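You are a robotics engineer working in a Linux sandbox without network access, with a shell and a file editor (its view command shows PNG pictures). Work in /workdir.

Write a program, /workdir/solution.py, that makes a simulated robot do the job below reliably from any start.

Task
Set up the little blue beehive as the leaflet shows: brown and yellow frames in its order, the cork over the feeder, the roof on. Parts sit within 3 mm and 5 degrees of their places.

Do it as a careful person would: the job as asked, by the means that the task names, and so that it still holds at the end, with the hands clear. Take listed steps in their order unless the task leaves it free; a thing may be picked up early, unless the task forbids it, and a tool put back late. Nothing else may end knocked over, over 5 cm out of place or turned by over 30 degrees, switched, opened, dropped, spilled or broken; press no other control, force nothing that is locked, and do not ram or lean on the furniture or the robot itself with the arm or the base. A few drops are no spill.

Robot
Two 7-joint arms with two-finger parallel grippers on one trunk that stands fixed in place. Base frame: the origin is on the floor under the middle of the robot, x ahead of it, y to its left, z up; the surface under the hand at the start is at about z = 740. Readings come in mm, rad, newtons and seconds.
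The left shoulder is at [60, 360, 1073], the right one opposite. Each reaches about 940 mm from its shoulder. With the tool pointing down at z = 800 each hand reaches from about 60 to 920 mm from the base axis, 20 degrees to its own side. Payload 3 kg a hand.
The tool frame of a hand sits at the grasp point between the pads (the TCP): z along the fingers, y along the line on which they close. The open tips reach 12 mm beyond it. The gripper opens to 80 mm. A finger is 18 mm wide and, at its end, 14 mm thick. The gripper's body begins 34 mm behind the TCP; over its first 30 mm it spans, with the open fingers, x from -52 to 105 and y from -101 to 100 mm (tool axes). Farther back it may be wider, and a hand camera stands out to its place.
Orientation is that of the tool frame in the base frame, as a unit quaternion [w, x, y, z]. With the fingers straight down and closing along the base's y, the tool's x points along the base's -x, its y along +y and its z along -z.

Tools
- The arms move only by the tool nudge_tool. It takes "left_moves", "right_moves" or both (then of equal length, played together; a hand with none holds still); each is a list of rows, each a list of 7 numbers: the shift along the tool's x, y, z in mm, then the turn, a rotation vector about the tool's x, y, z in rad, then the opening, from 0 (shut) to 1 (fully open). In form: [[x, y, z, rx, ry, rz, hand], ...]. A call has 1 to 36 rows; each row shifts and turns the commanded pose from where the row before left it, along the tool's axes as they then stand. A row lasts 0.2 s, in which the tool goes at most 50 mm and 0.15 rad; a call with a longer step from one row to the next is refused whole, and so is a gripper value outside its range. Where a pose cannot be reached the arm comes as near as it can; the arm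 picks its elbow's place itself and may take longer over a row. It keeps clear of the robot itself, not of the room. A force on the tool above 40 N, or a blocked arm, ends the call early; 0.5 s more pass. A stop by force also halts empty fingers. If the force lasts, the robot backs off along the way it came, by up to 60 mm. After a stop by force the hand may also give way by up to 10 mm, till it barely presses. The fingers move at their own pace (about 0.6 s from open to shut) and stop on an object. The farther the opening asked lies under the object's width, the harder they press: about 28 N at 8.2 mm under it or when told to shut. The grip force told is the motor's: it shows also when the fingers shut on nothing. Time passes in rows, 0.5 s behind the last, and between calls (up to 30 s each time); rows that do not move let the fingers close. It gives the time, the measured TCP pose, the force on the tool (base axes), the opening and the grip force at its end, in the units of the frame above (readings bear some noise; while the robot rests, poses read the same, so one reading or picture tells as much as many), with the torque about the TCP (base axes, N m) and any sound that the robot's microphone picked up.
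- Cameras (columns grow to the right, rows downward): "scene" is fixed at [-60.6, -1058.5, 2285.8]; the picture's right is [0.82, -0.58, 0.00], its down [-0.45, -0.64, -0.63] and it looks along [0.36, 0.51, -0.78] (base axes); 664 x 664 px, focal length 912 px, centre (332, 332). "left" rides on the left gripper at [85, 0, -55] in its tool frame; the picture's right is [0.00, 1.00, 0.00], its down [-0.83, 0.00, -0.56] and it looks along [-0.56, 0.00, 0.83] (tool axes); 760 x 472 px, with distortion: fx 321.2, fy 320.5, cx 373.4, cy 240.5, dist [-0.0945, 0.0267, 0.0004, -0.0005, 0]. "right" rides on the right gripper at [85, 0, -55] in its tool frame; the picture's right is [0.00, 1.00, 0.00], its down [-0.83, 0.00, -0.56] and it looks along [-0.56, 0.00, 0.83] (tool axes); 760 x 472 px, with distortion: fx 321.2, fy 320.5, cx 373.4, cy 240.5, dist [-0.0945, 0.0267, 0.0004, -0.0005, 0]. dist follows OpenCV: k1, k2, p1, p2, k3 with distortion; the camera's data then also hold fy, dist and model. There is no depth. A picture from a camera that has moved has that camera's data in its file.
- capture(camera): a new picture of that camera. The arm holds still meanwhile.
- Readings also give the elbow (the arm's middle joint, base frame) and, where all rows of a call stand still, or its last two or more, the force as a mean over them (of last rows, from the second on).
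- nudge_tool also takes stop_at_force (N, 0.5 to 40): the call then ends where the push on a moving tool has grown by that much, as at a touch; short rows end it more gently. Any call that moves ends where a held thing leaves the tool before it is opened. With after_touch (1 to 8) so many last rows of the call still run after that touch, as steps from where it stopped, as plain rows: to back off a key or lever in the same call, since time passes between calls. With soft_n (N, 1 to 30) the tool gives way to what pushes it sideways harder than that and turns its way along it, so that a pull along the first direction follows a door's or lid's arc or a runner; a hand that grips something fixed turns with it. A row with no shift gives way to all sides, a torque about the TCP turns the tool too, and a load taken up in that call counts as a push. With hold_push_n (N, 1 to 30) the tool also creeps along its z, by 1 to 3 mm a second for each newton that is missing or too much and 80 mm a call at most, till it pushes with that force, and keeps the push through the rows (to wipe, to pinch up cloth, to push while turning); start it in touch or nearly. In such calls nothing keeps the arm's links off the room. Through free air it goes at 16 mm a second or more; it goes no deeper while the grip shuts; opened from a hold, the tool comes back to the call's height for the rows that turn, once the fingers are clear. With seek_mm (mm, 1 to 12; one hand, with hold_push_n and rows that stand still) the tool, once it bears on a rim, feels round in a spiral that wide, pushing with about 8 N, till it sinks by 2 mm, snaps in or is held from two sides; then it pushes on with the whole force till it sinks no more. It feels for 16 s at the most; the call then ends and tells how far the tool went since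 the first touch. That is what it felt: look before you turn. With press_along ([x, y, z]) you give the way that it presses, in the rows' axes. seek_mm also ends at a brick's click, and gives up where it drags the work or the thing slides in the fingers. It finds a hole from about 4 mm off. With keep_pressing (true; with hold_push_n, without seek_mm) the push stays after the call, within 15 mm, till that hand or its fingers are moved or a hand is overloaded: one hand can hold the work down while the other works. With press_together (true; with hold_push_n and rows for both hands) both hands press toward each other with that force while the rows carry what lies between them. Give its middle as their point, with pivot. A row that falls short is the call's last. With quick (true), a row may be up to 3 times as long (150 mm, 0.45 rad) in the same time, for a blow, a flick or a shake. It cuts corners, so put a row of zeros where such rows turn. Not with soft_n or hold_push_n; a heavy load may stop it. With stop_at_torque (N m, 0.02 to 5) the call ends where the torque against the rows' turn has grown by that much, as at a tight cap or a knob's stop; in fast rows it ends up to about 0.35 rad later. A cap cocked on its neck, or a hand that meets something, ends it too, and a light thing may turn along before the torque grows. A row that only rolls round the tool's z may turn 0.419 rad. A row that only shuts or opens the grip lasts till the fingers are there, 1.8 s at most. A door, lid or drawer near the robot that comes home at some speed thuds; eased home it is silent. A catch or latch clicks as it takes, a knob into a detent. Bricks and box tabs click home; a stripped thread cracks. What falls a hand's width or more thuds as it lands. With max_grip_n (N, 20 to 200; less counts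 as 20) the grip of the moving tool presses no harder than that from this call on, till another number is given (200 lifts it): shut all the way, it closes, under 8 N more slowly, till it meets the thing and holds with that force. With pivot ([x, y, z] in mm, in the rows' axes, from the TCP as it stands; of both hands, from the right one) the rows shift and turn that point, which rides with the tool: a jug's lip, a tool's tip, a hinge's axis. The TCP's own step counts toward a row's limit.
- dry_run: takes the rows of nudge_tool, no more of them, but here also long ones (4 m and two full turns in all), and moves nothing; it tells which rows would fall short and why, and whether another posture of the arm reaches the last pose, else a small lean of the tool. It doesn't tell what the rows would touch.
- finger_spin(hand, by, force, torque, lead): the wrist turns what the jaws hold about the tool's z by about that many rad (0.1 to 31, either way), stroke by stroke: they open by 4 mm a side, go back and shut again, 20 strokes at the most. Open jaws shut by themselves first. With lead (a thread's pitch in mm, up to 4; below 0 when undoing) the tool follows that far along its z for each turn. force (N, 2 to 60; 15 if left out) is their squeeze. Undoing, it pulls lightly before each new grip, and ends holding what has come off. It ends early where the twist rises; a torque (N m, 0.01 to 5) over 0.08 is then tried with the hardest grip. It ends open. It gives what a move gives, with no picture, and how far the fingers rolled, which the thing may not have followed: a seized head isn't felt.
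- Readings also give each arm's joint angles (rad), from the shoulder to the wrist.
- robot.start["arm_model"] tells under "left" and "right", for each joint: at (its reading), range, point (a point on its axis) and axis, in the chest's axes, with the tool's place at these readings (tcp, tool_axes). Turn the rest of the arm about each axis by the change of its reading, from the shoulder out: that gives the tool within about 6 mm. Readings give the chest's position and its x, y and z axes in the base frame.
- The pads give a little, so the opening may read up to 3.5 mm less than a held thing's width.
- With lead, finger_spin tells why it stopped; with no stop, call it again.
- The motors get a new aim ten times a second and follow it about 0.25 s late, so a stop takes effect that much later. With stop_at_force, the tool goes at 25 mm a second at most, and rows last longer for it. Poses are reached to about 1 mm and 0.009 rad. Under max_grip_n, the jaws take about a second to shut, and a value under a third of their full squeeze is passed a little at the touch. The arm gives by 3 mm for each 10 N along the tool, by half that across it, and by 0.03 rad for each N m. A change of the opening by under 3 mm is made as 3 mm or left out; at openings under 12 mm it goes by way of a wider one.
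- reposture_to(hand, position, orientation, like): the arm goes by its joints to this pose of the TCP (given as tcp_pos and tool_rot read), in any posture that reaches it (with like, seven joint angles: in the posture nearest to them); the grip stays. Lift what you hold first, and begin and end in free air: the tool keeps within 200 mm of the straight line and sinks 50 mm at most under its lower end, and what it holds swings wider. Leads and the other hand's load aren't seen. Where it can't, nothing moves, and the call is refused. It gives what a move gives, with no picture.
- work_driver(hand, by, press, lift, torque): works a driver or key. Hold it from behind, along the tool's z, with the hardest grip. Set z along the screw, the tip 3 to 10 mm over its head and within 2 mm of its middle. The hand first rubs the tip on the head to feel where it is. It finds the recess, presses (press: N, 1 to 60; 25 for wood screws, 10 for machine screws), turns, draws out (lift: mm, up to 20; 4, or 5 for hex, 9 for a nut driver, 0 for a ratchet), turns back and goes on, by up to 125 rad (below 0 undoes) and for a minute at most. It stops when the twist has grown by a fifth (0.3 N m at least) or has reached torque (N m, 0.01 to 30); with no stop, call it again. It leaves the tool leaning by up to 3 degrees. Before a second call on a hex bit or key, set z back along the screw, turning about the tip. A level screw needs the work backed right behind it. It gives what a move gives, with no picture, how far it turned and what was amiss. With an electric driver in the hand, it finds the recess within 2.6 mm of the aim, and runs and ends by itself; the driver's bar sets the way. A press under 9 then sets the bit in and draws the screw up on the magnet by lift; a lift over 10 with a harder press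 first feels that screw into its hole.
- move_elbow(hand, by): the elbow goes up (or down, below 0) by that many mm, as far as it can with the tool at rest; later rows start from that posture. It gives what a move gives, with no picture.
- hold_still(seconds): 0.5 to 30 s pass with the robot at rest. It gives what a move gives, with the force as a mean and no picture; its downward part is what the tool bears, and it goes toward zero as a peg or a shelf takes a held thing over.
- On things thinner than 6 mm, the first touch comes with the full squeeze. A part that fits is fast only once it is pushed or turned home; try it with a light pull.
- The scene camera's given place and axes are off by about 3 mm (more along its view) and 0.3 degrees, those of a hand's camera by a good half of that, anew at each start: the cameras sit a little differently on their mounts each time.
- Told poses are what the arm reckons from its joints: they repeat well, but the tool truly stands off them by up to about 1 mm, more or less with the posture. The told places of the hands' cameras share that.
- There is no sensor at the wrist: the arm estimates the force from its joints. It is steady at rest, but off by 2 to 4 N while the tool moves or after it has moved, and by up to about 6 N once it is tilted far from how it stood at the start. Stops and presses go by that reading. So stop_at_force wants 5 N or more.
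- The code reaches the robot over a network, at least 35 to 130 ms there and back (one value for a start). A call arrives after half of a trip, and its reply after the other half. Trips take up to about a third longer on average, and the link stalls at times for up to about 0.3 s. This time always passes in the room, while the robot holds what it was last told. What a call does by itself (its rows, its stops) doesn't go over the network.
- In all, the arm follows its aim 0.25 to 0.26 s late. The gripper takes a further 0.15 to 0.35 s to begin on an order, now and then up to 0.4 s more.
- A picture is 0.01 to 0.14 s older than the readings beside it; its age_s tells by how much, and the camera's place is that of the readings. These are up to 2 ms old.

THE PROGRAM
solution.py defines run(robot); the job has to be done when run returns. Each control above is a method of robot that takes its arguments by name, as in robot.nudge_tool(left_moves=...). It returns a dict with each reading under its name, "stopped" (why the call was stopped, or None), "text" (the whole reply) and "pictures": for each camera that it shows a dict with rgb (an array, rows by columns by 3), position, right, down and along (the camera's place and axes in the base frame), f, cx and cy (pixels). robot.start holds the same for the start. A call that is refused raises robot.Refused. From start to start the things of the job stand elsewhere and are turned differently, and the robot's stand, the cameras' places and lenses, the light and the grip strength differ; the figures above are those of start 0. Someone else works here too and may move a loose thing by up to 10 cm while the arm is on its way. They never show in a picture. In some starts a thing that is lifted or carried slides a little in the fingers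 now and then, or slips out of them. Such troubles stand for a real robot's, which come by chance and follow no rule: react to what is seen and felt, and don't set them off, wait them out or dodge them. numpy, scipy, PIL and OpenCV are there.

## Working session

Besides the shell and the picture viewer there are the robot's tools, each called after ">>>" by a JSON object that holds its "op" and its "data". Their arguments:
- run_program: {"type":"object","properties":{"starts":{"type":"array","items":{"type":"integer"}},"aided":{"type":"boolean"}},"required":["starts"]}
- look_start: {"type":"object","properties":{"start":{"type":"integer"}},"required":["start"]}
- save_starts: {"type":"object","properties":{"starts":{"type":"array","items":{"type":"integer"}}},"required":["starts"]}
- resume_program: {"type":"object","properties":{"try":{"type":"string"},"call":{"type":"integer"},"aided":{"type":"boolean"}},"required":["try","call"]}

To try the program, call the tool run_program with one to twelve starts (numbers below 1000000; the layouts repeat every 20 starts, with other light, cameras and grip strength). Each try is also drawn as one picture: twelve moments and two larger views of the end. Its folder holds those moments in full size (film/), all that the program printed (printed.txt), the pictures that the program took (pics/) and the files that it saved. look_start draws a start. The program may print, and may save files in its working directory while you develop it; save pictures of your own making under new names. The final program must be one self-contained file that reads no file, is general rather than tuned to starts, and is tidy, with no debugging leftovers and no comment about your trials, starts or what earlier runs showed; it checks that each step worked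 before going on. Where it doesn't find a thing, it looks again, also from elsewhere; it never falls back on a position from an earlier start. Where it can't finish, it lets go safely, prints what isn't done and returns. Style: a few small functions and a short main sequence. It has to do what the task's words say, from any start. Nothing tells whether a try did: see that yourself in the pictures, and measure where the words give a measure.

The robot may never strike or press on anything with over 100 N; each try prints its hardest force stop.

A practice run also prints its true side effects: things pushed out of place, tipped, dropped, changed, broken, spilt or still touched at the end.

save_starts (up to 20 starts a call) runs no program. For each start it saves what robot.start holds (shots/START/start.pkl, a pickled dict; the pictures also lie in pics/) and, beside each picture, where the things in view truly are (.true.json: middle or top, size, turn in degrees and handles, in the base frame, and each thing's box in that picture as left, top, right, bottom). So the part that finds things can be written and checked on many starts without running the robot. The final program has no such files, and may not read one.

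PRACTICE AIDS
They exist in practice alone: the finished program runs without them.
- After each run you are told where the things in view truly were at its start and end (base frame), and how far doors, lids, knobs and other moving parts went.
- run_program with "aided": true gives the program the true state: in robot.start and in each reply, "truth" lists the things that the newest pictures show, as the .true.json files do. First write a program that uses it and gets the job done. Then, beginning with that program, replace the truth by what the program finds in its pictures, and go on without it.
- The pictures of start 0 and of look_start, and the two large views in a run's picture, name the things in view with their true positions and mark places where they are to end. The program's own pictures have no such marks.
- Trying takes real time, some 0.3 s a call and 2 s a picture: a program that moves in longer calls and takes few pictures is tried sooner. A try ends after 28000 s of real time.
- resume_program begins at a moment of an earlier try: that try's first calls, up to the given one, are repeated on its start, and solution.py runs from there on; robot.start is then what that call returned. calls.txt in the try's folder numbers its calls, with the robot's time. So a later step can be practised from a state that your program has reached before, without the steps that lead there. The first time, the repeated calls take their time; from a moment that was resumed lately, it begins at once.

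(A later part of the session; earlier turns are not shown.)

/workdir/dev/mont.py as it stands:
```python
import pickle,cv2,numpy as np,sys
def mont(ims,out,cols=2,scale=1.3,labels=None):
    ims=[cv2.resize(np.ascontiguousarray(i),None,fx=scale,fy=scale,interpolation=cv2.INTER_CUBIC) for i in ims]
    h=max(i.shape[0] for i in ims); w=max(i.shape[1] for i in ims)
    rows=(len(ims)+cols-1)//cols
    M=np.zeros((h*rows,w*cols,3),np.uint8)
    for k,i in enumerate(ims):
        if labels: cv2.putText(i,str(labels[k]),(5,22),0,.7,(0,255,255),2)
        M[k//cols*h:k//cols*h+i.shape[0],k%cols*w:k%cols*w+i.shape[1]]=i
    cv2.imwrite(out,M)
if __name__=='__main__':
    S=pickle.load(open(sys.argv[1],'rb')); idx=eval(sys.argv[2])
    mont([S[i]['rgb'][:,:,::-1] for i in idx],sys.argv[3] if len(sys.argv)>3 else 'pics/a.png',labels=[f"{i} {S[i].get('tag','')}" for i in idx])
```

View /workdir/pics/a.png

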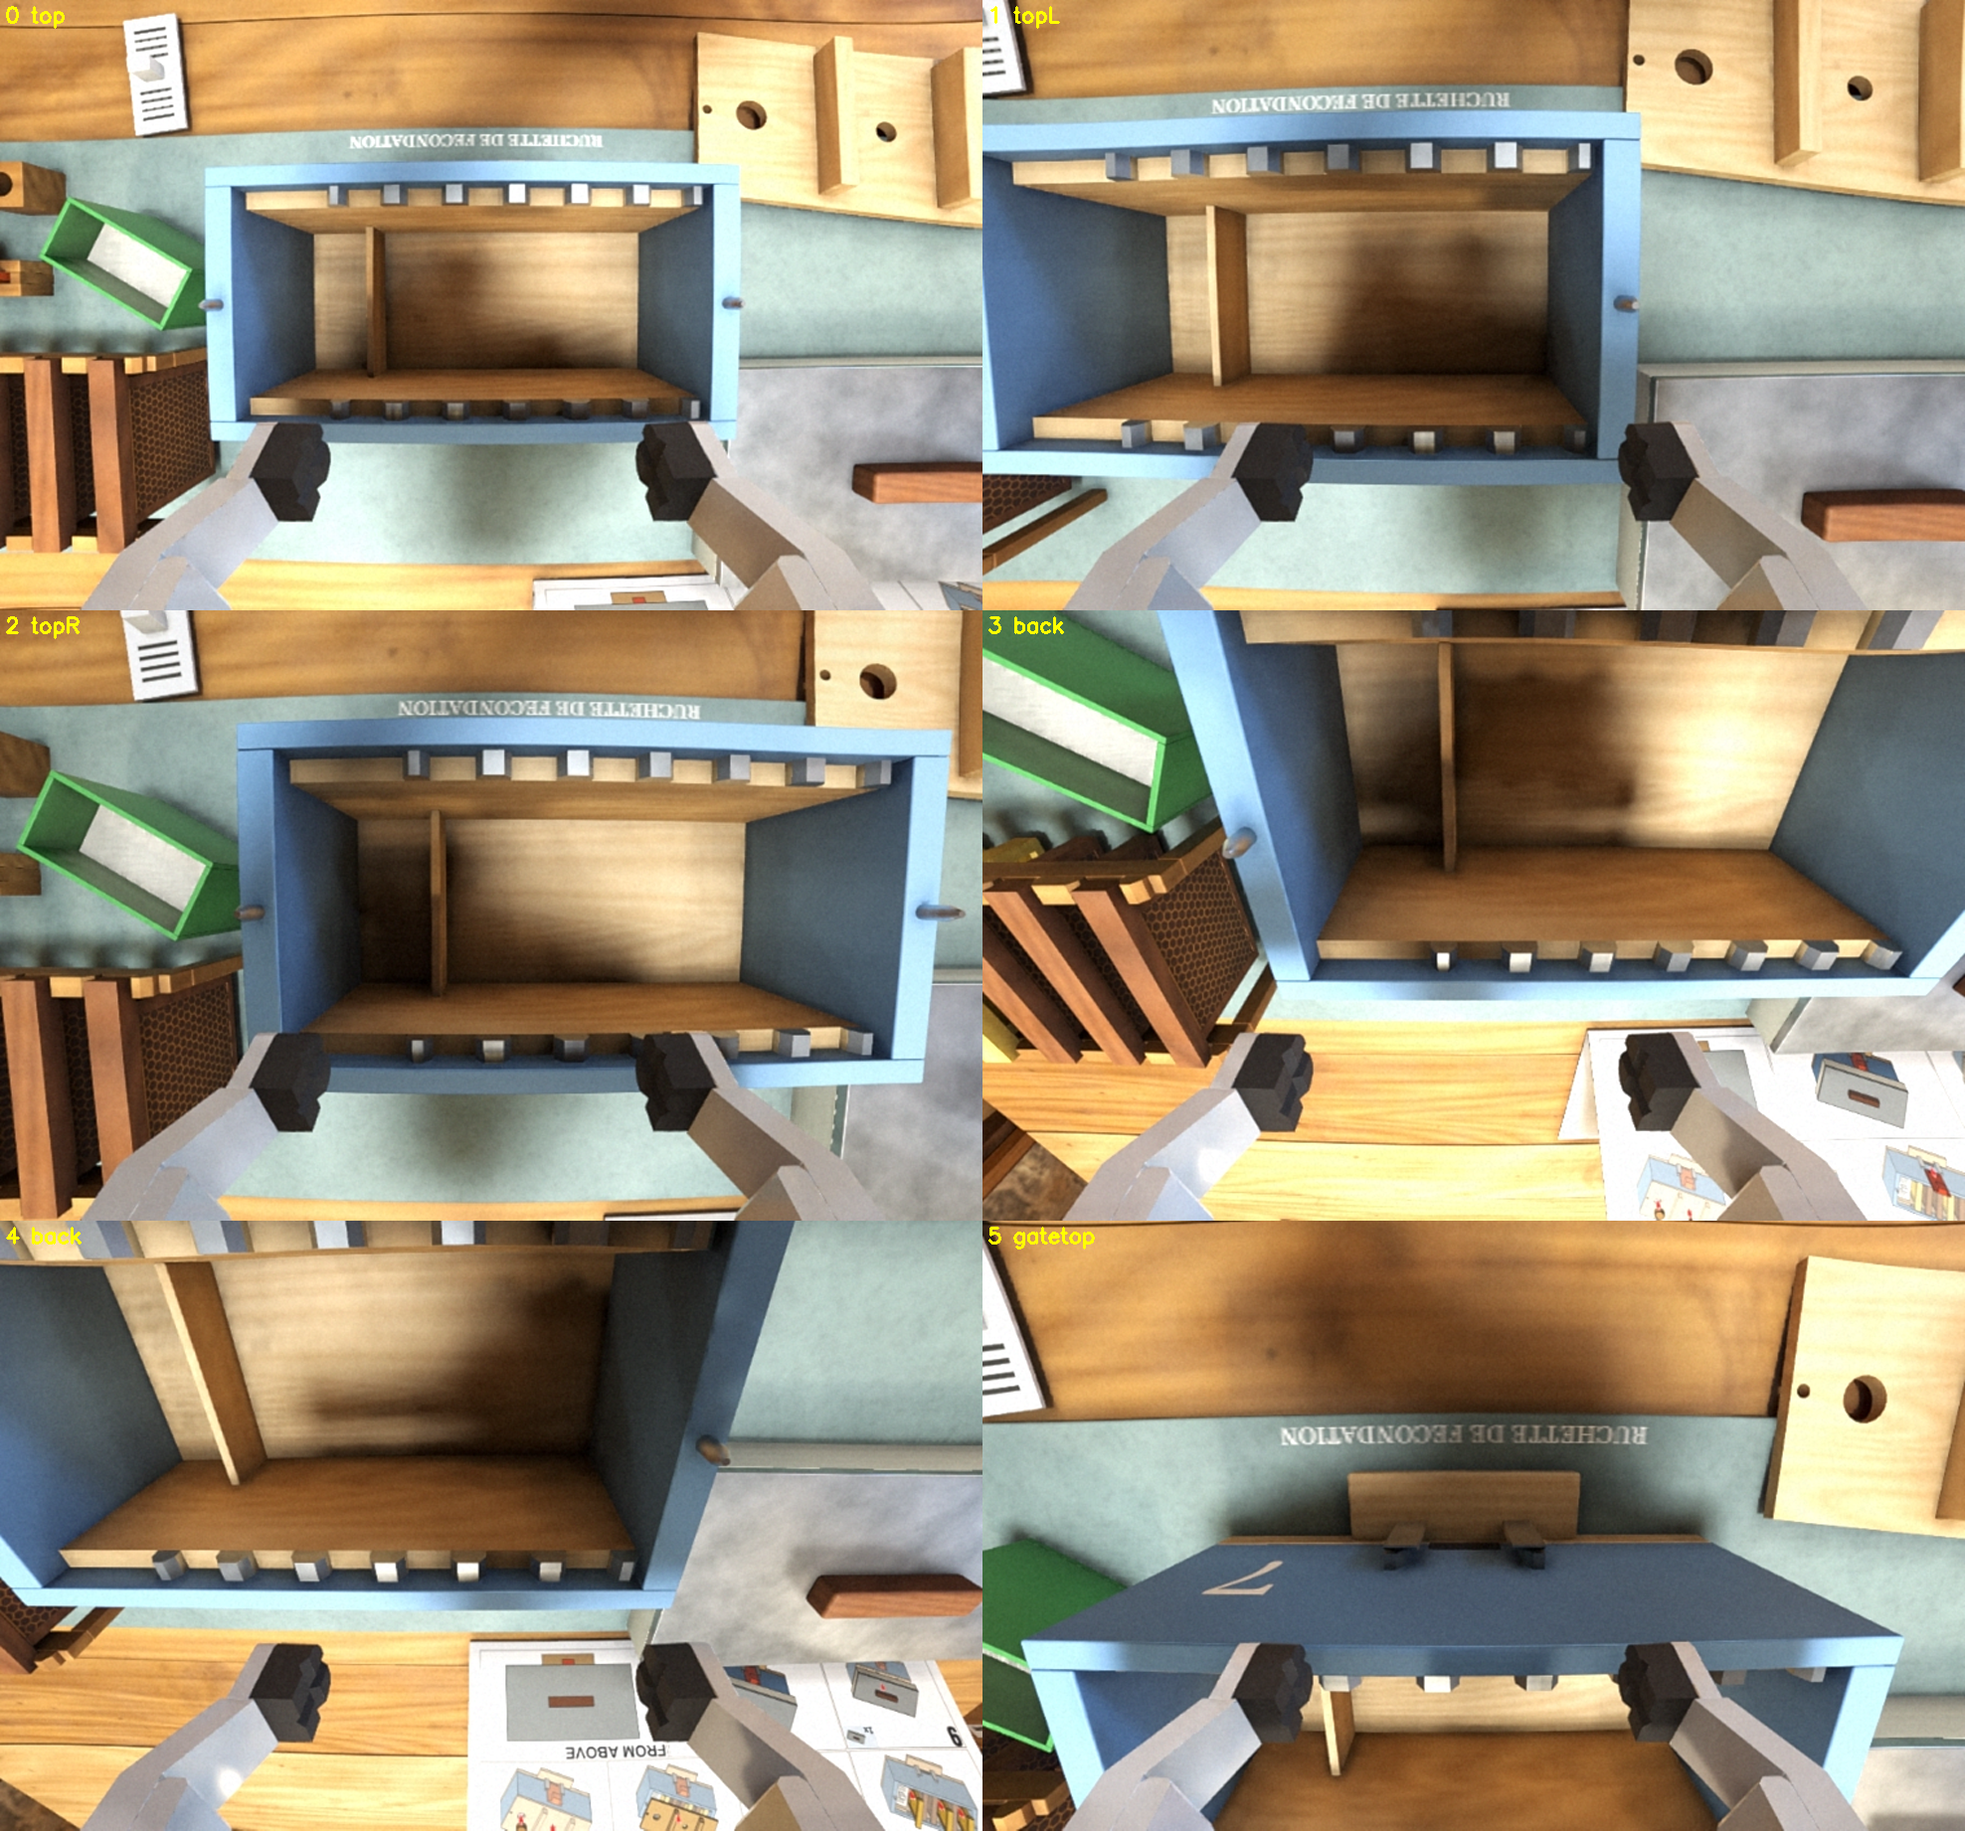

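View /workdir/pics/b.png

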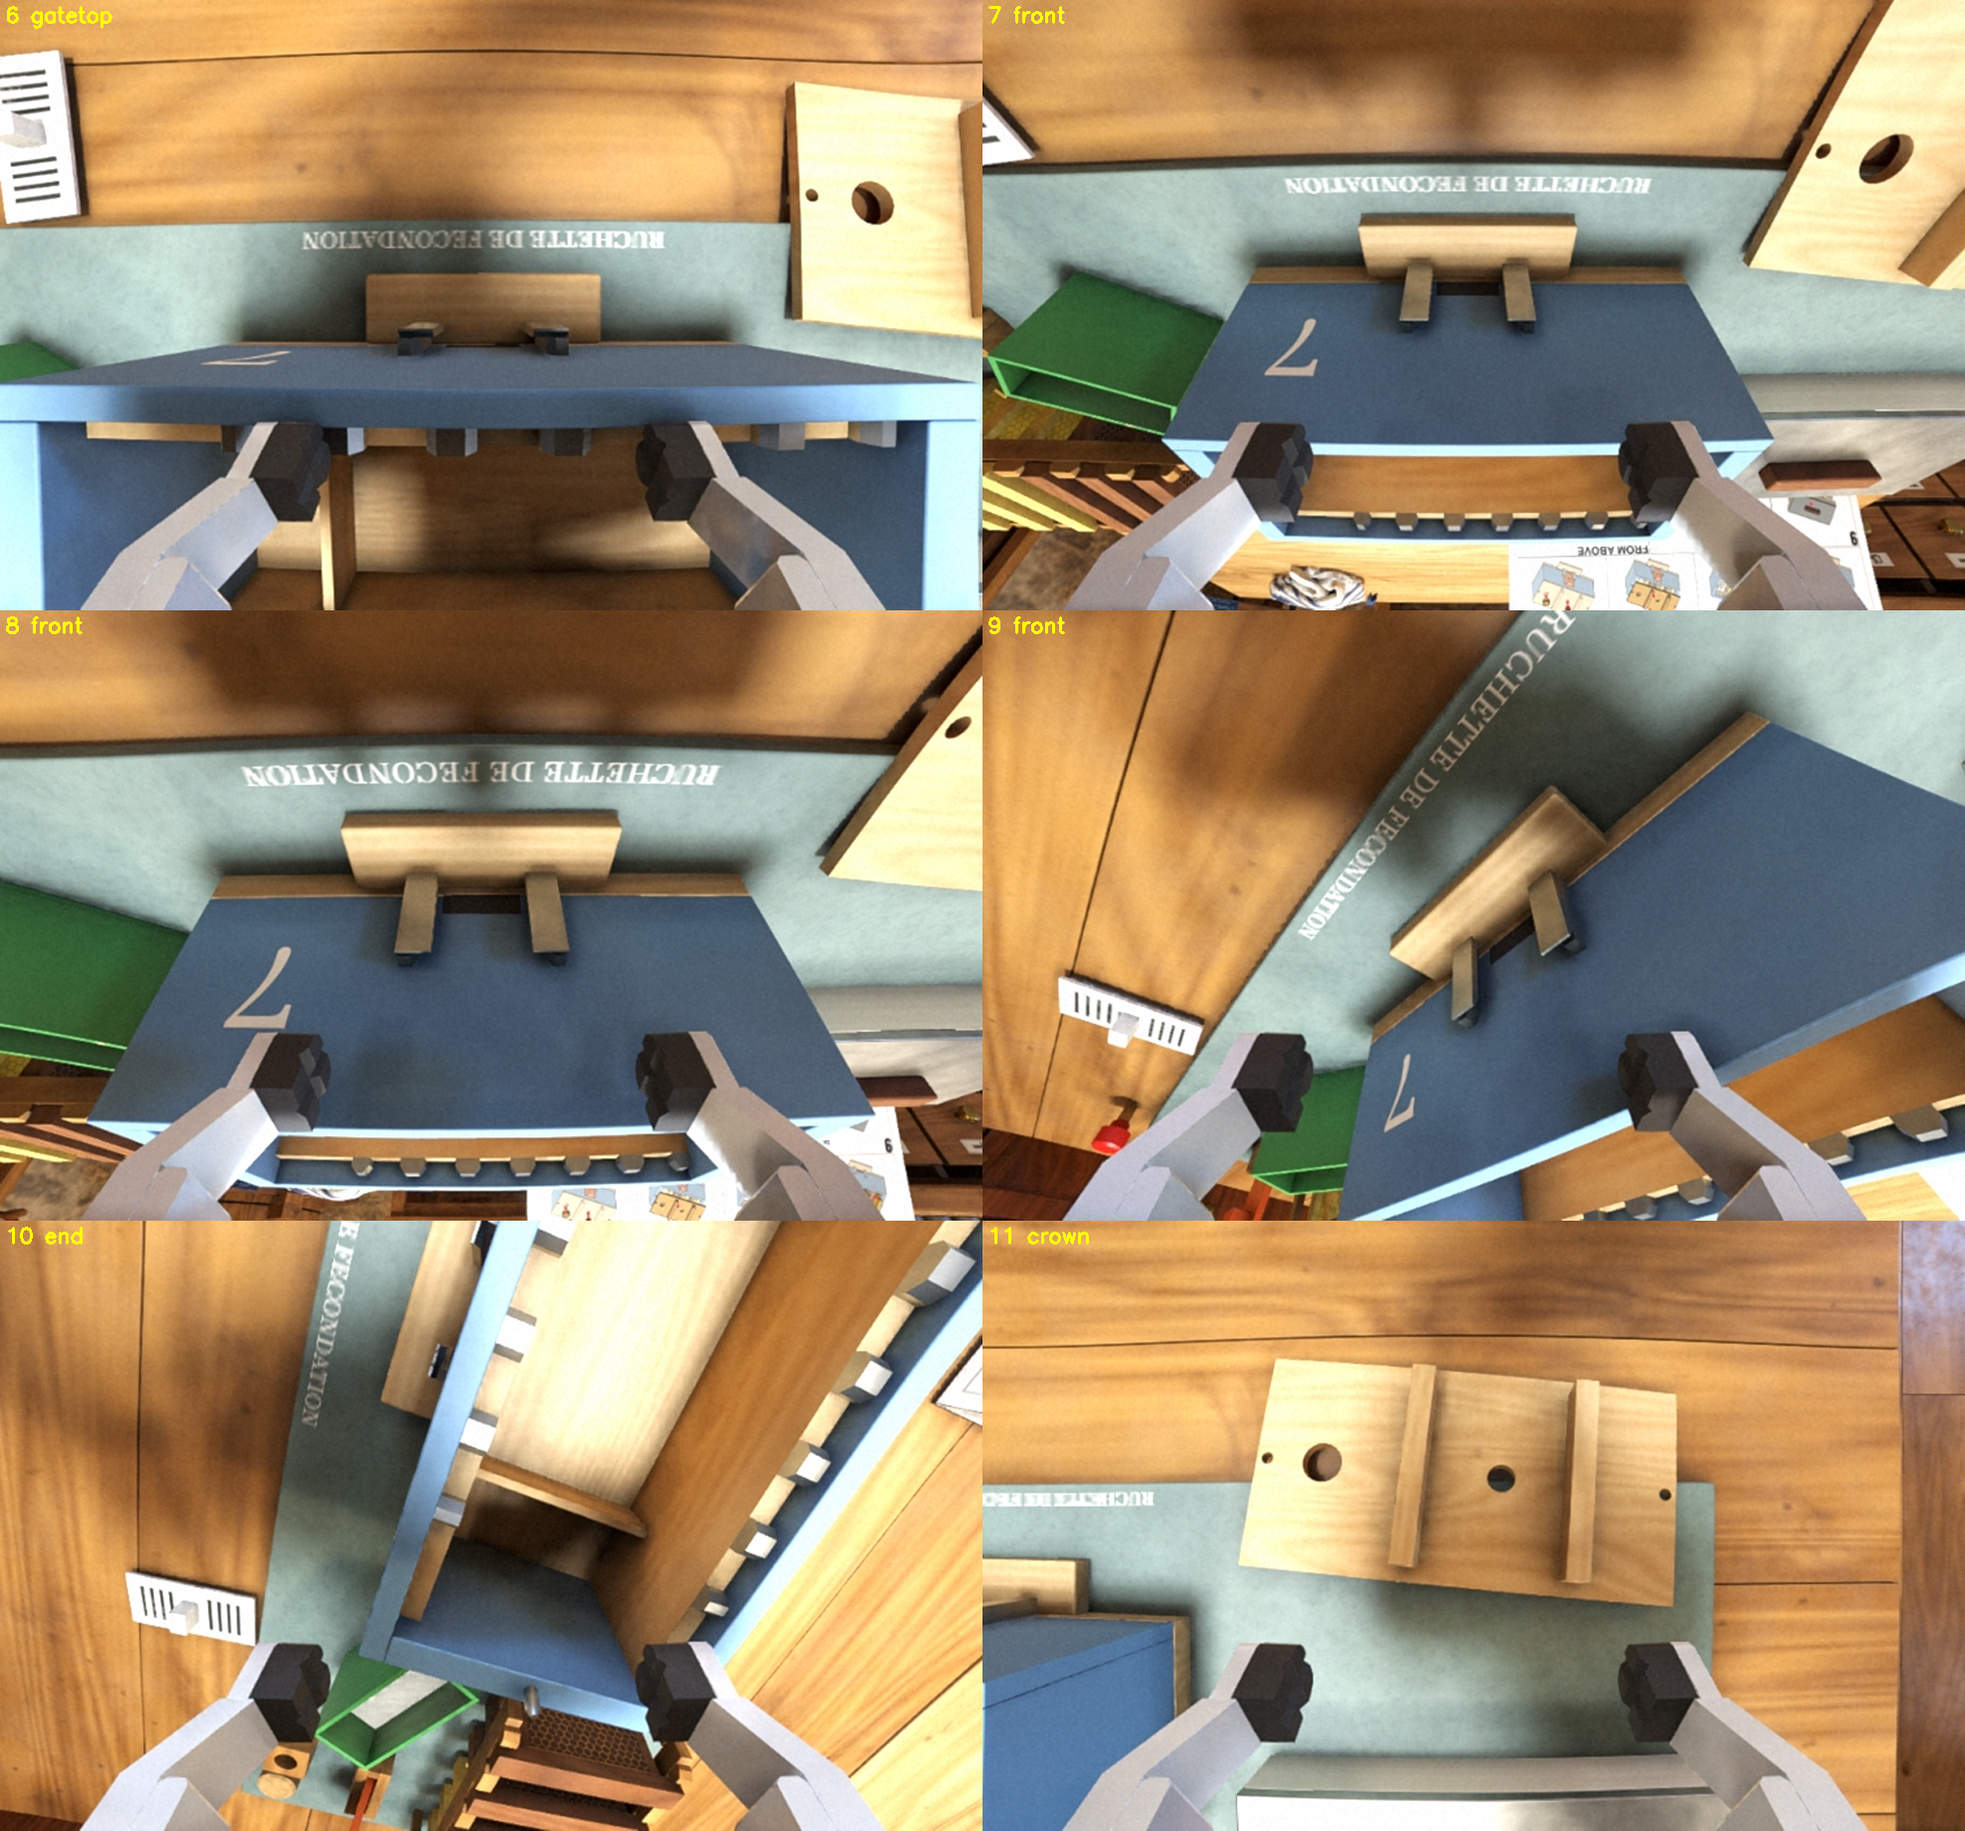

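```bash
cd /workdir; python3 dev/mont.py runs/005_start7/shots.pkl "range(12,20)" pics/a.png; python3 dev/mont.py runs/005_start7/shots.pkl "[20,21,22,23,24,26,29,30]" pics/b.png;  python3 dev/mont.py runs/005_start7/shots.pkl "[28,31,32,33]" pics/c.png
```

```text
(no output)
```

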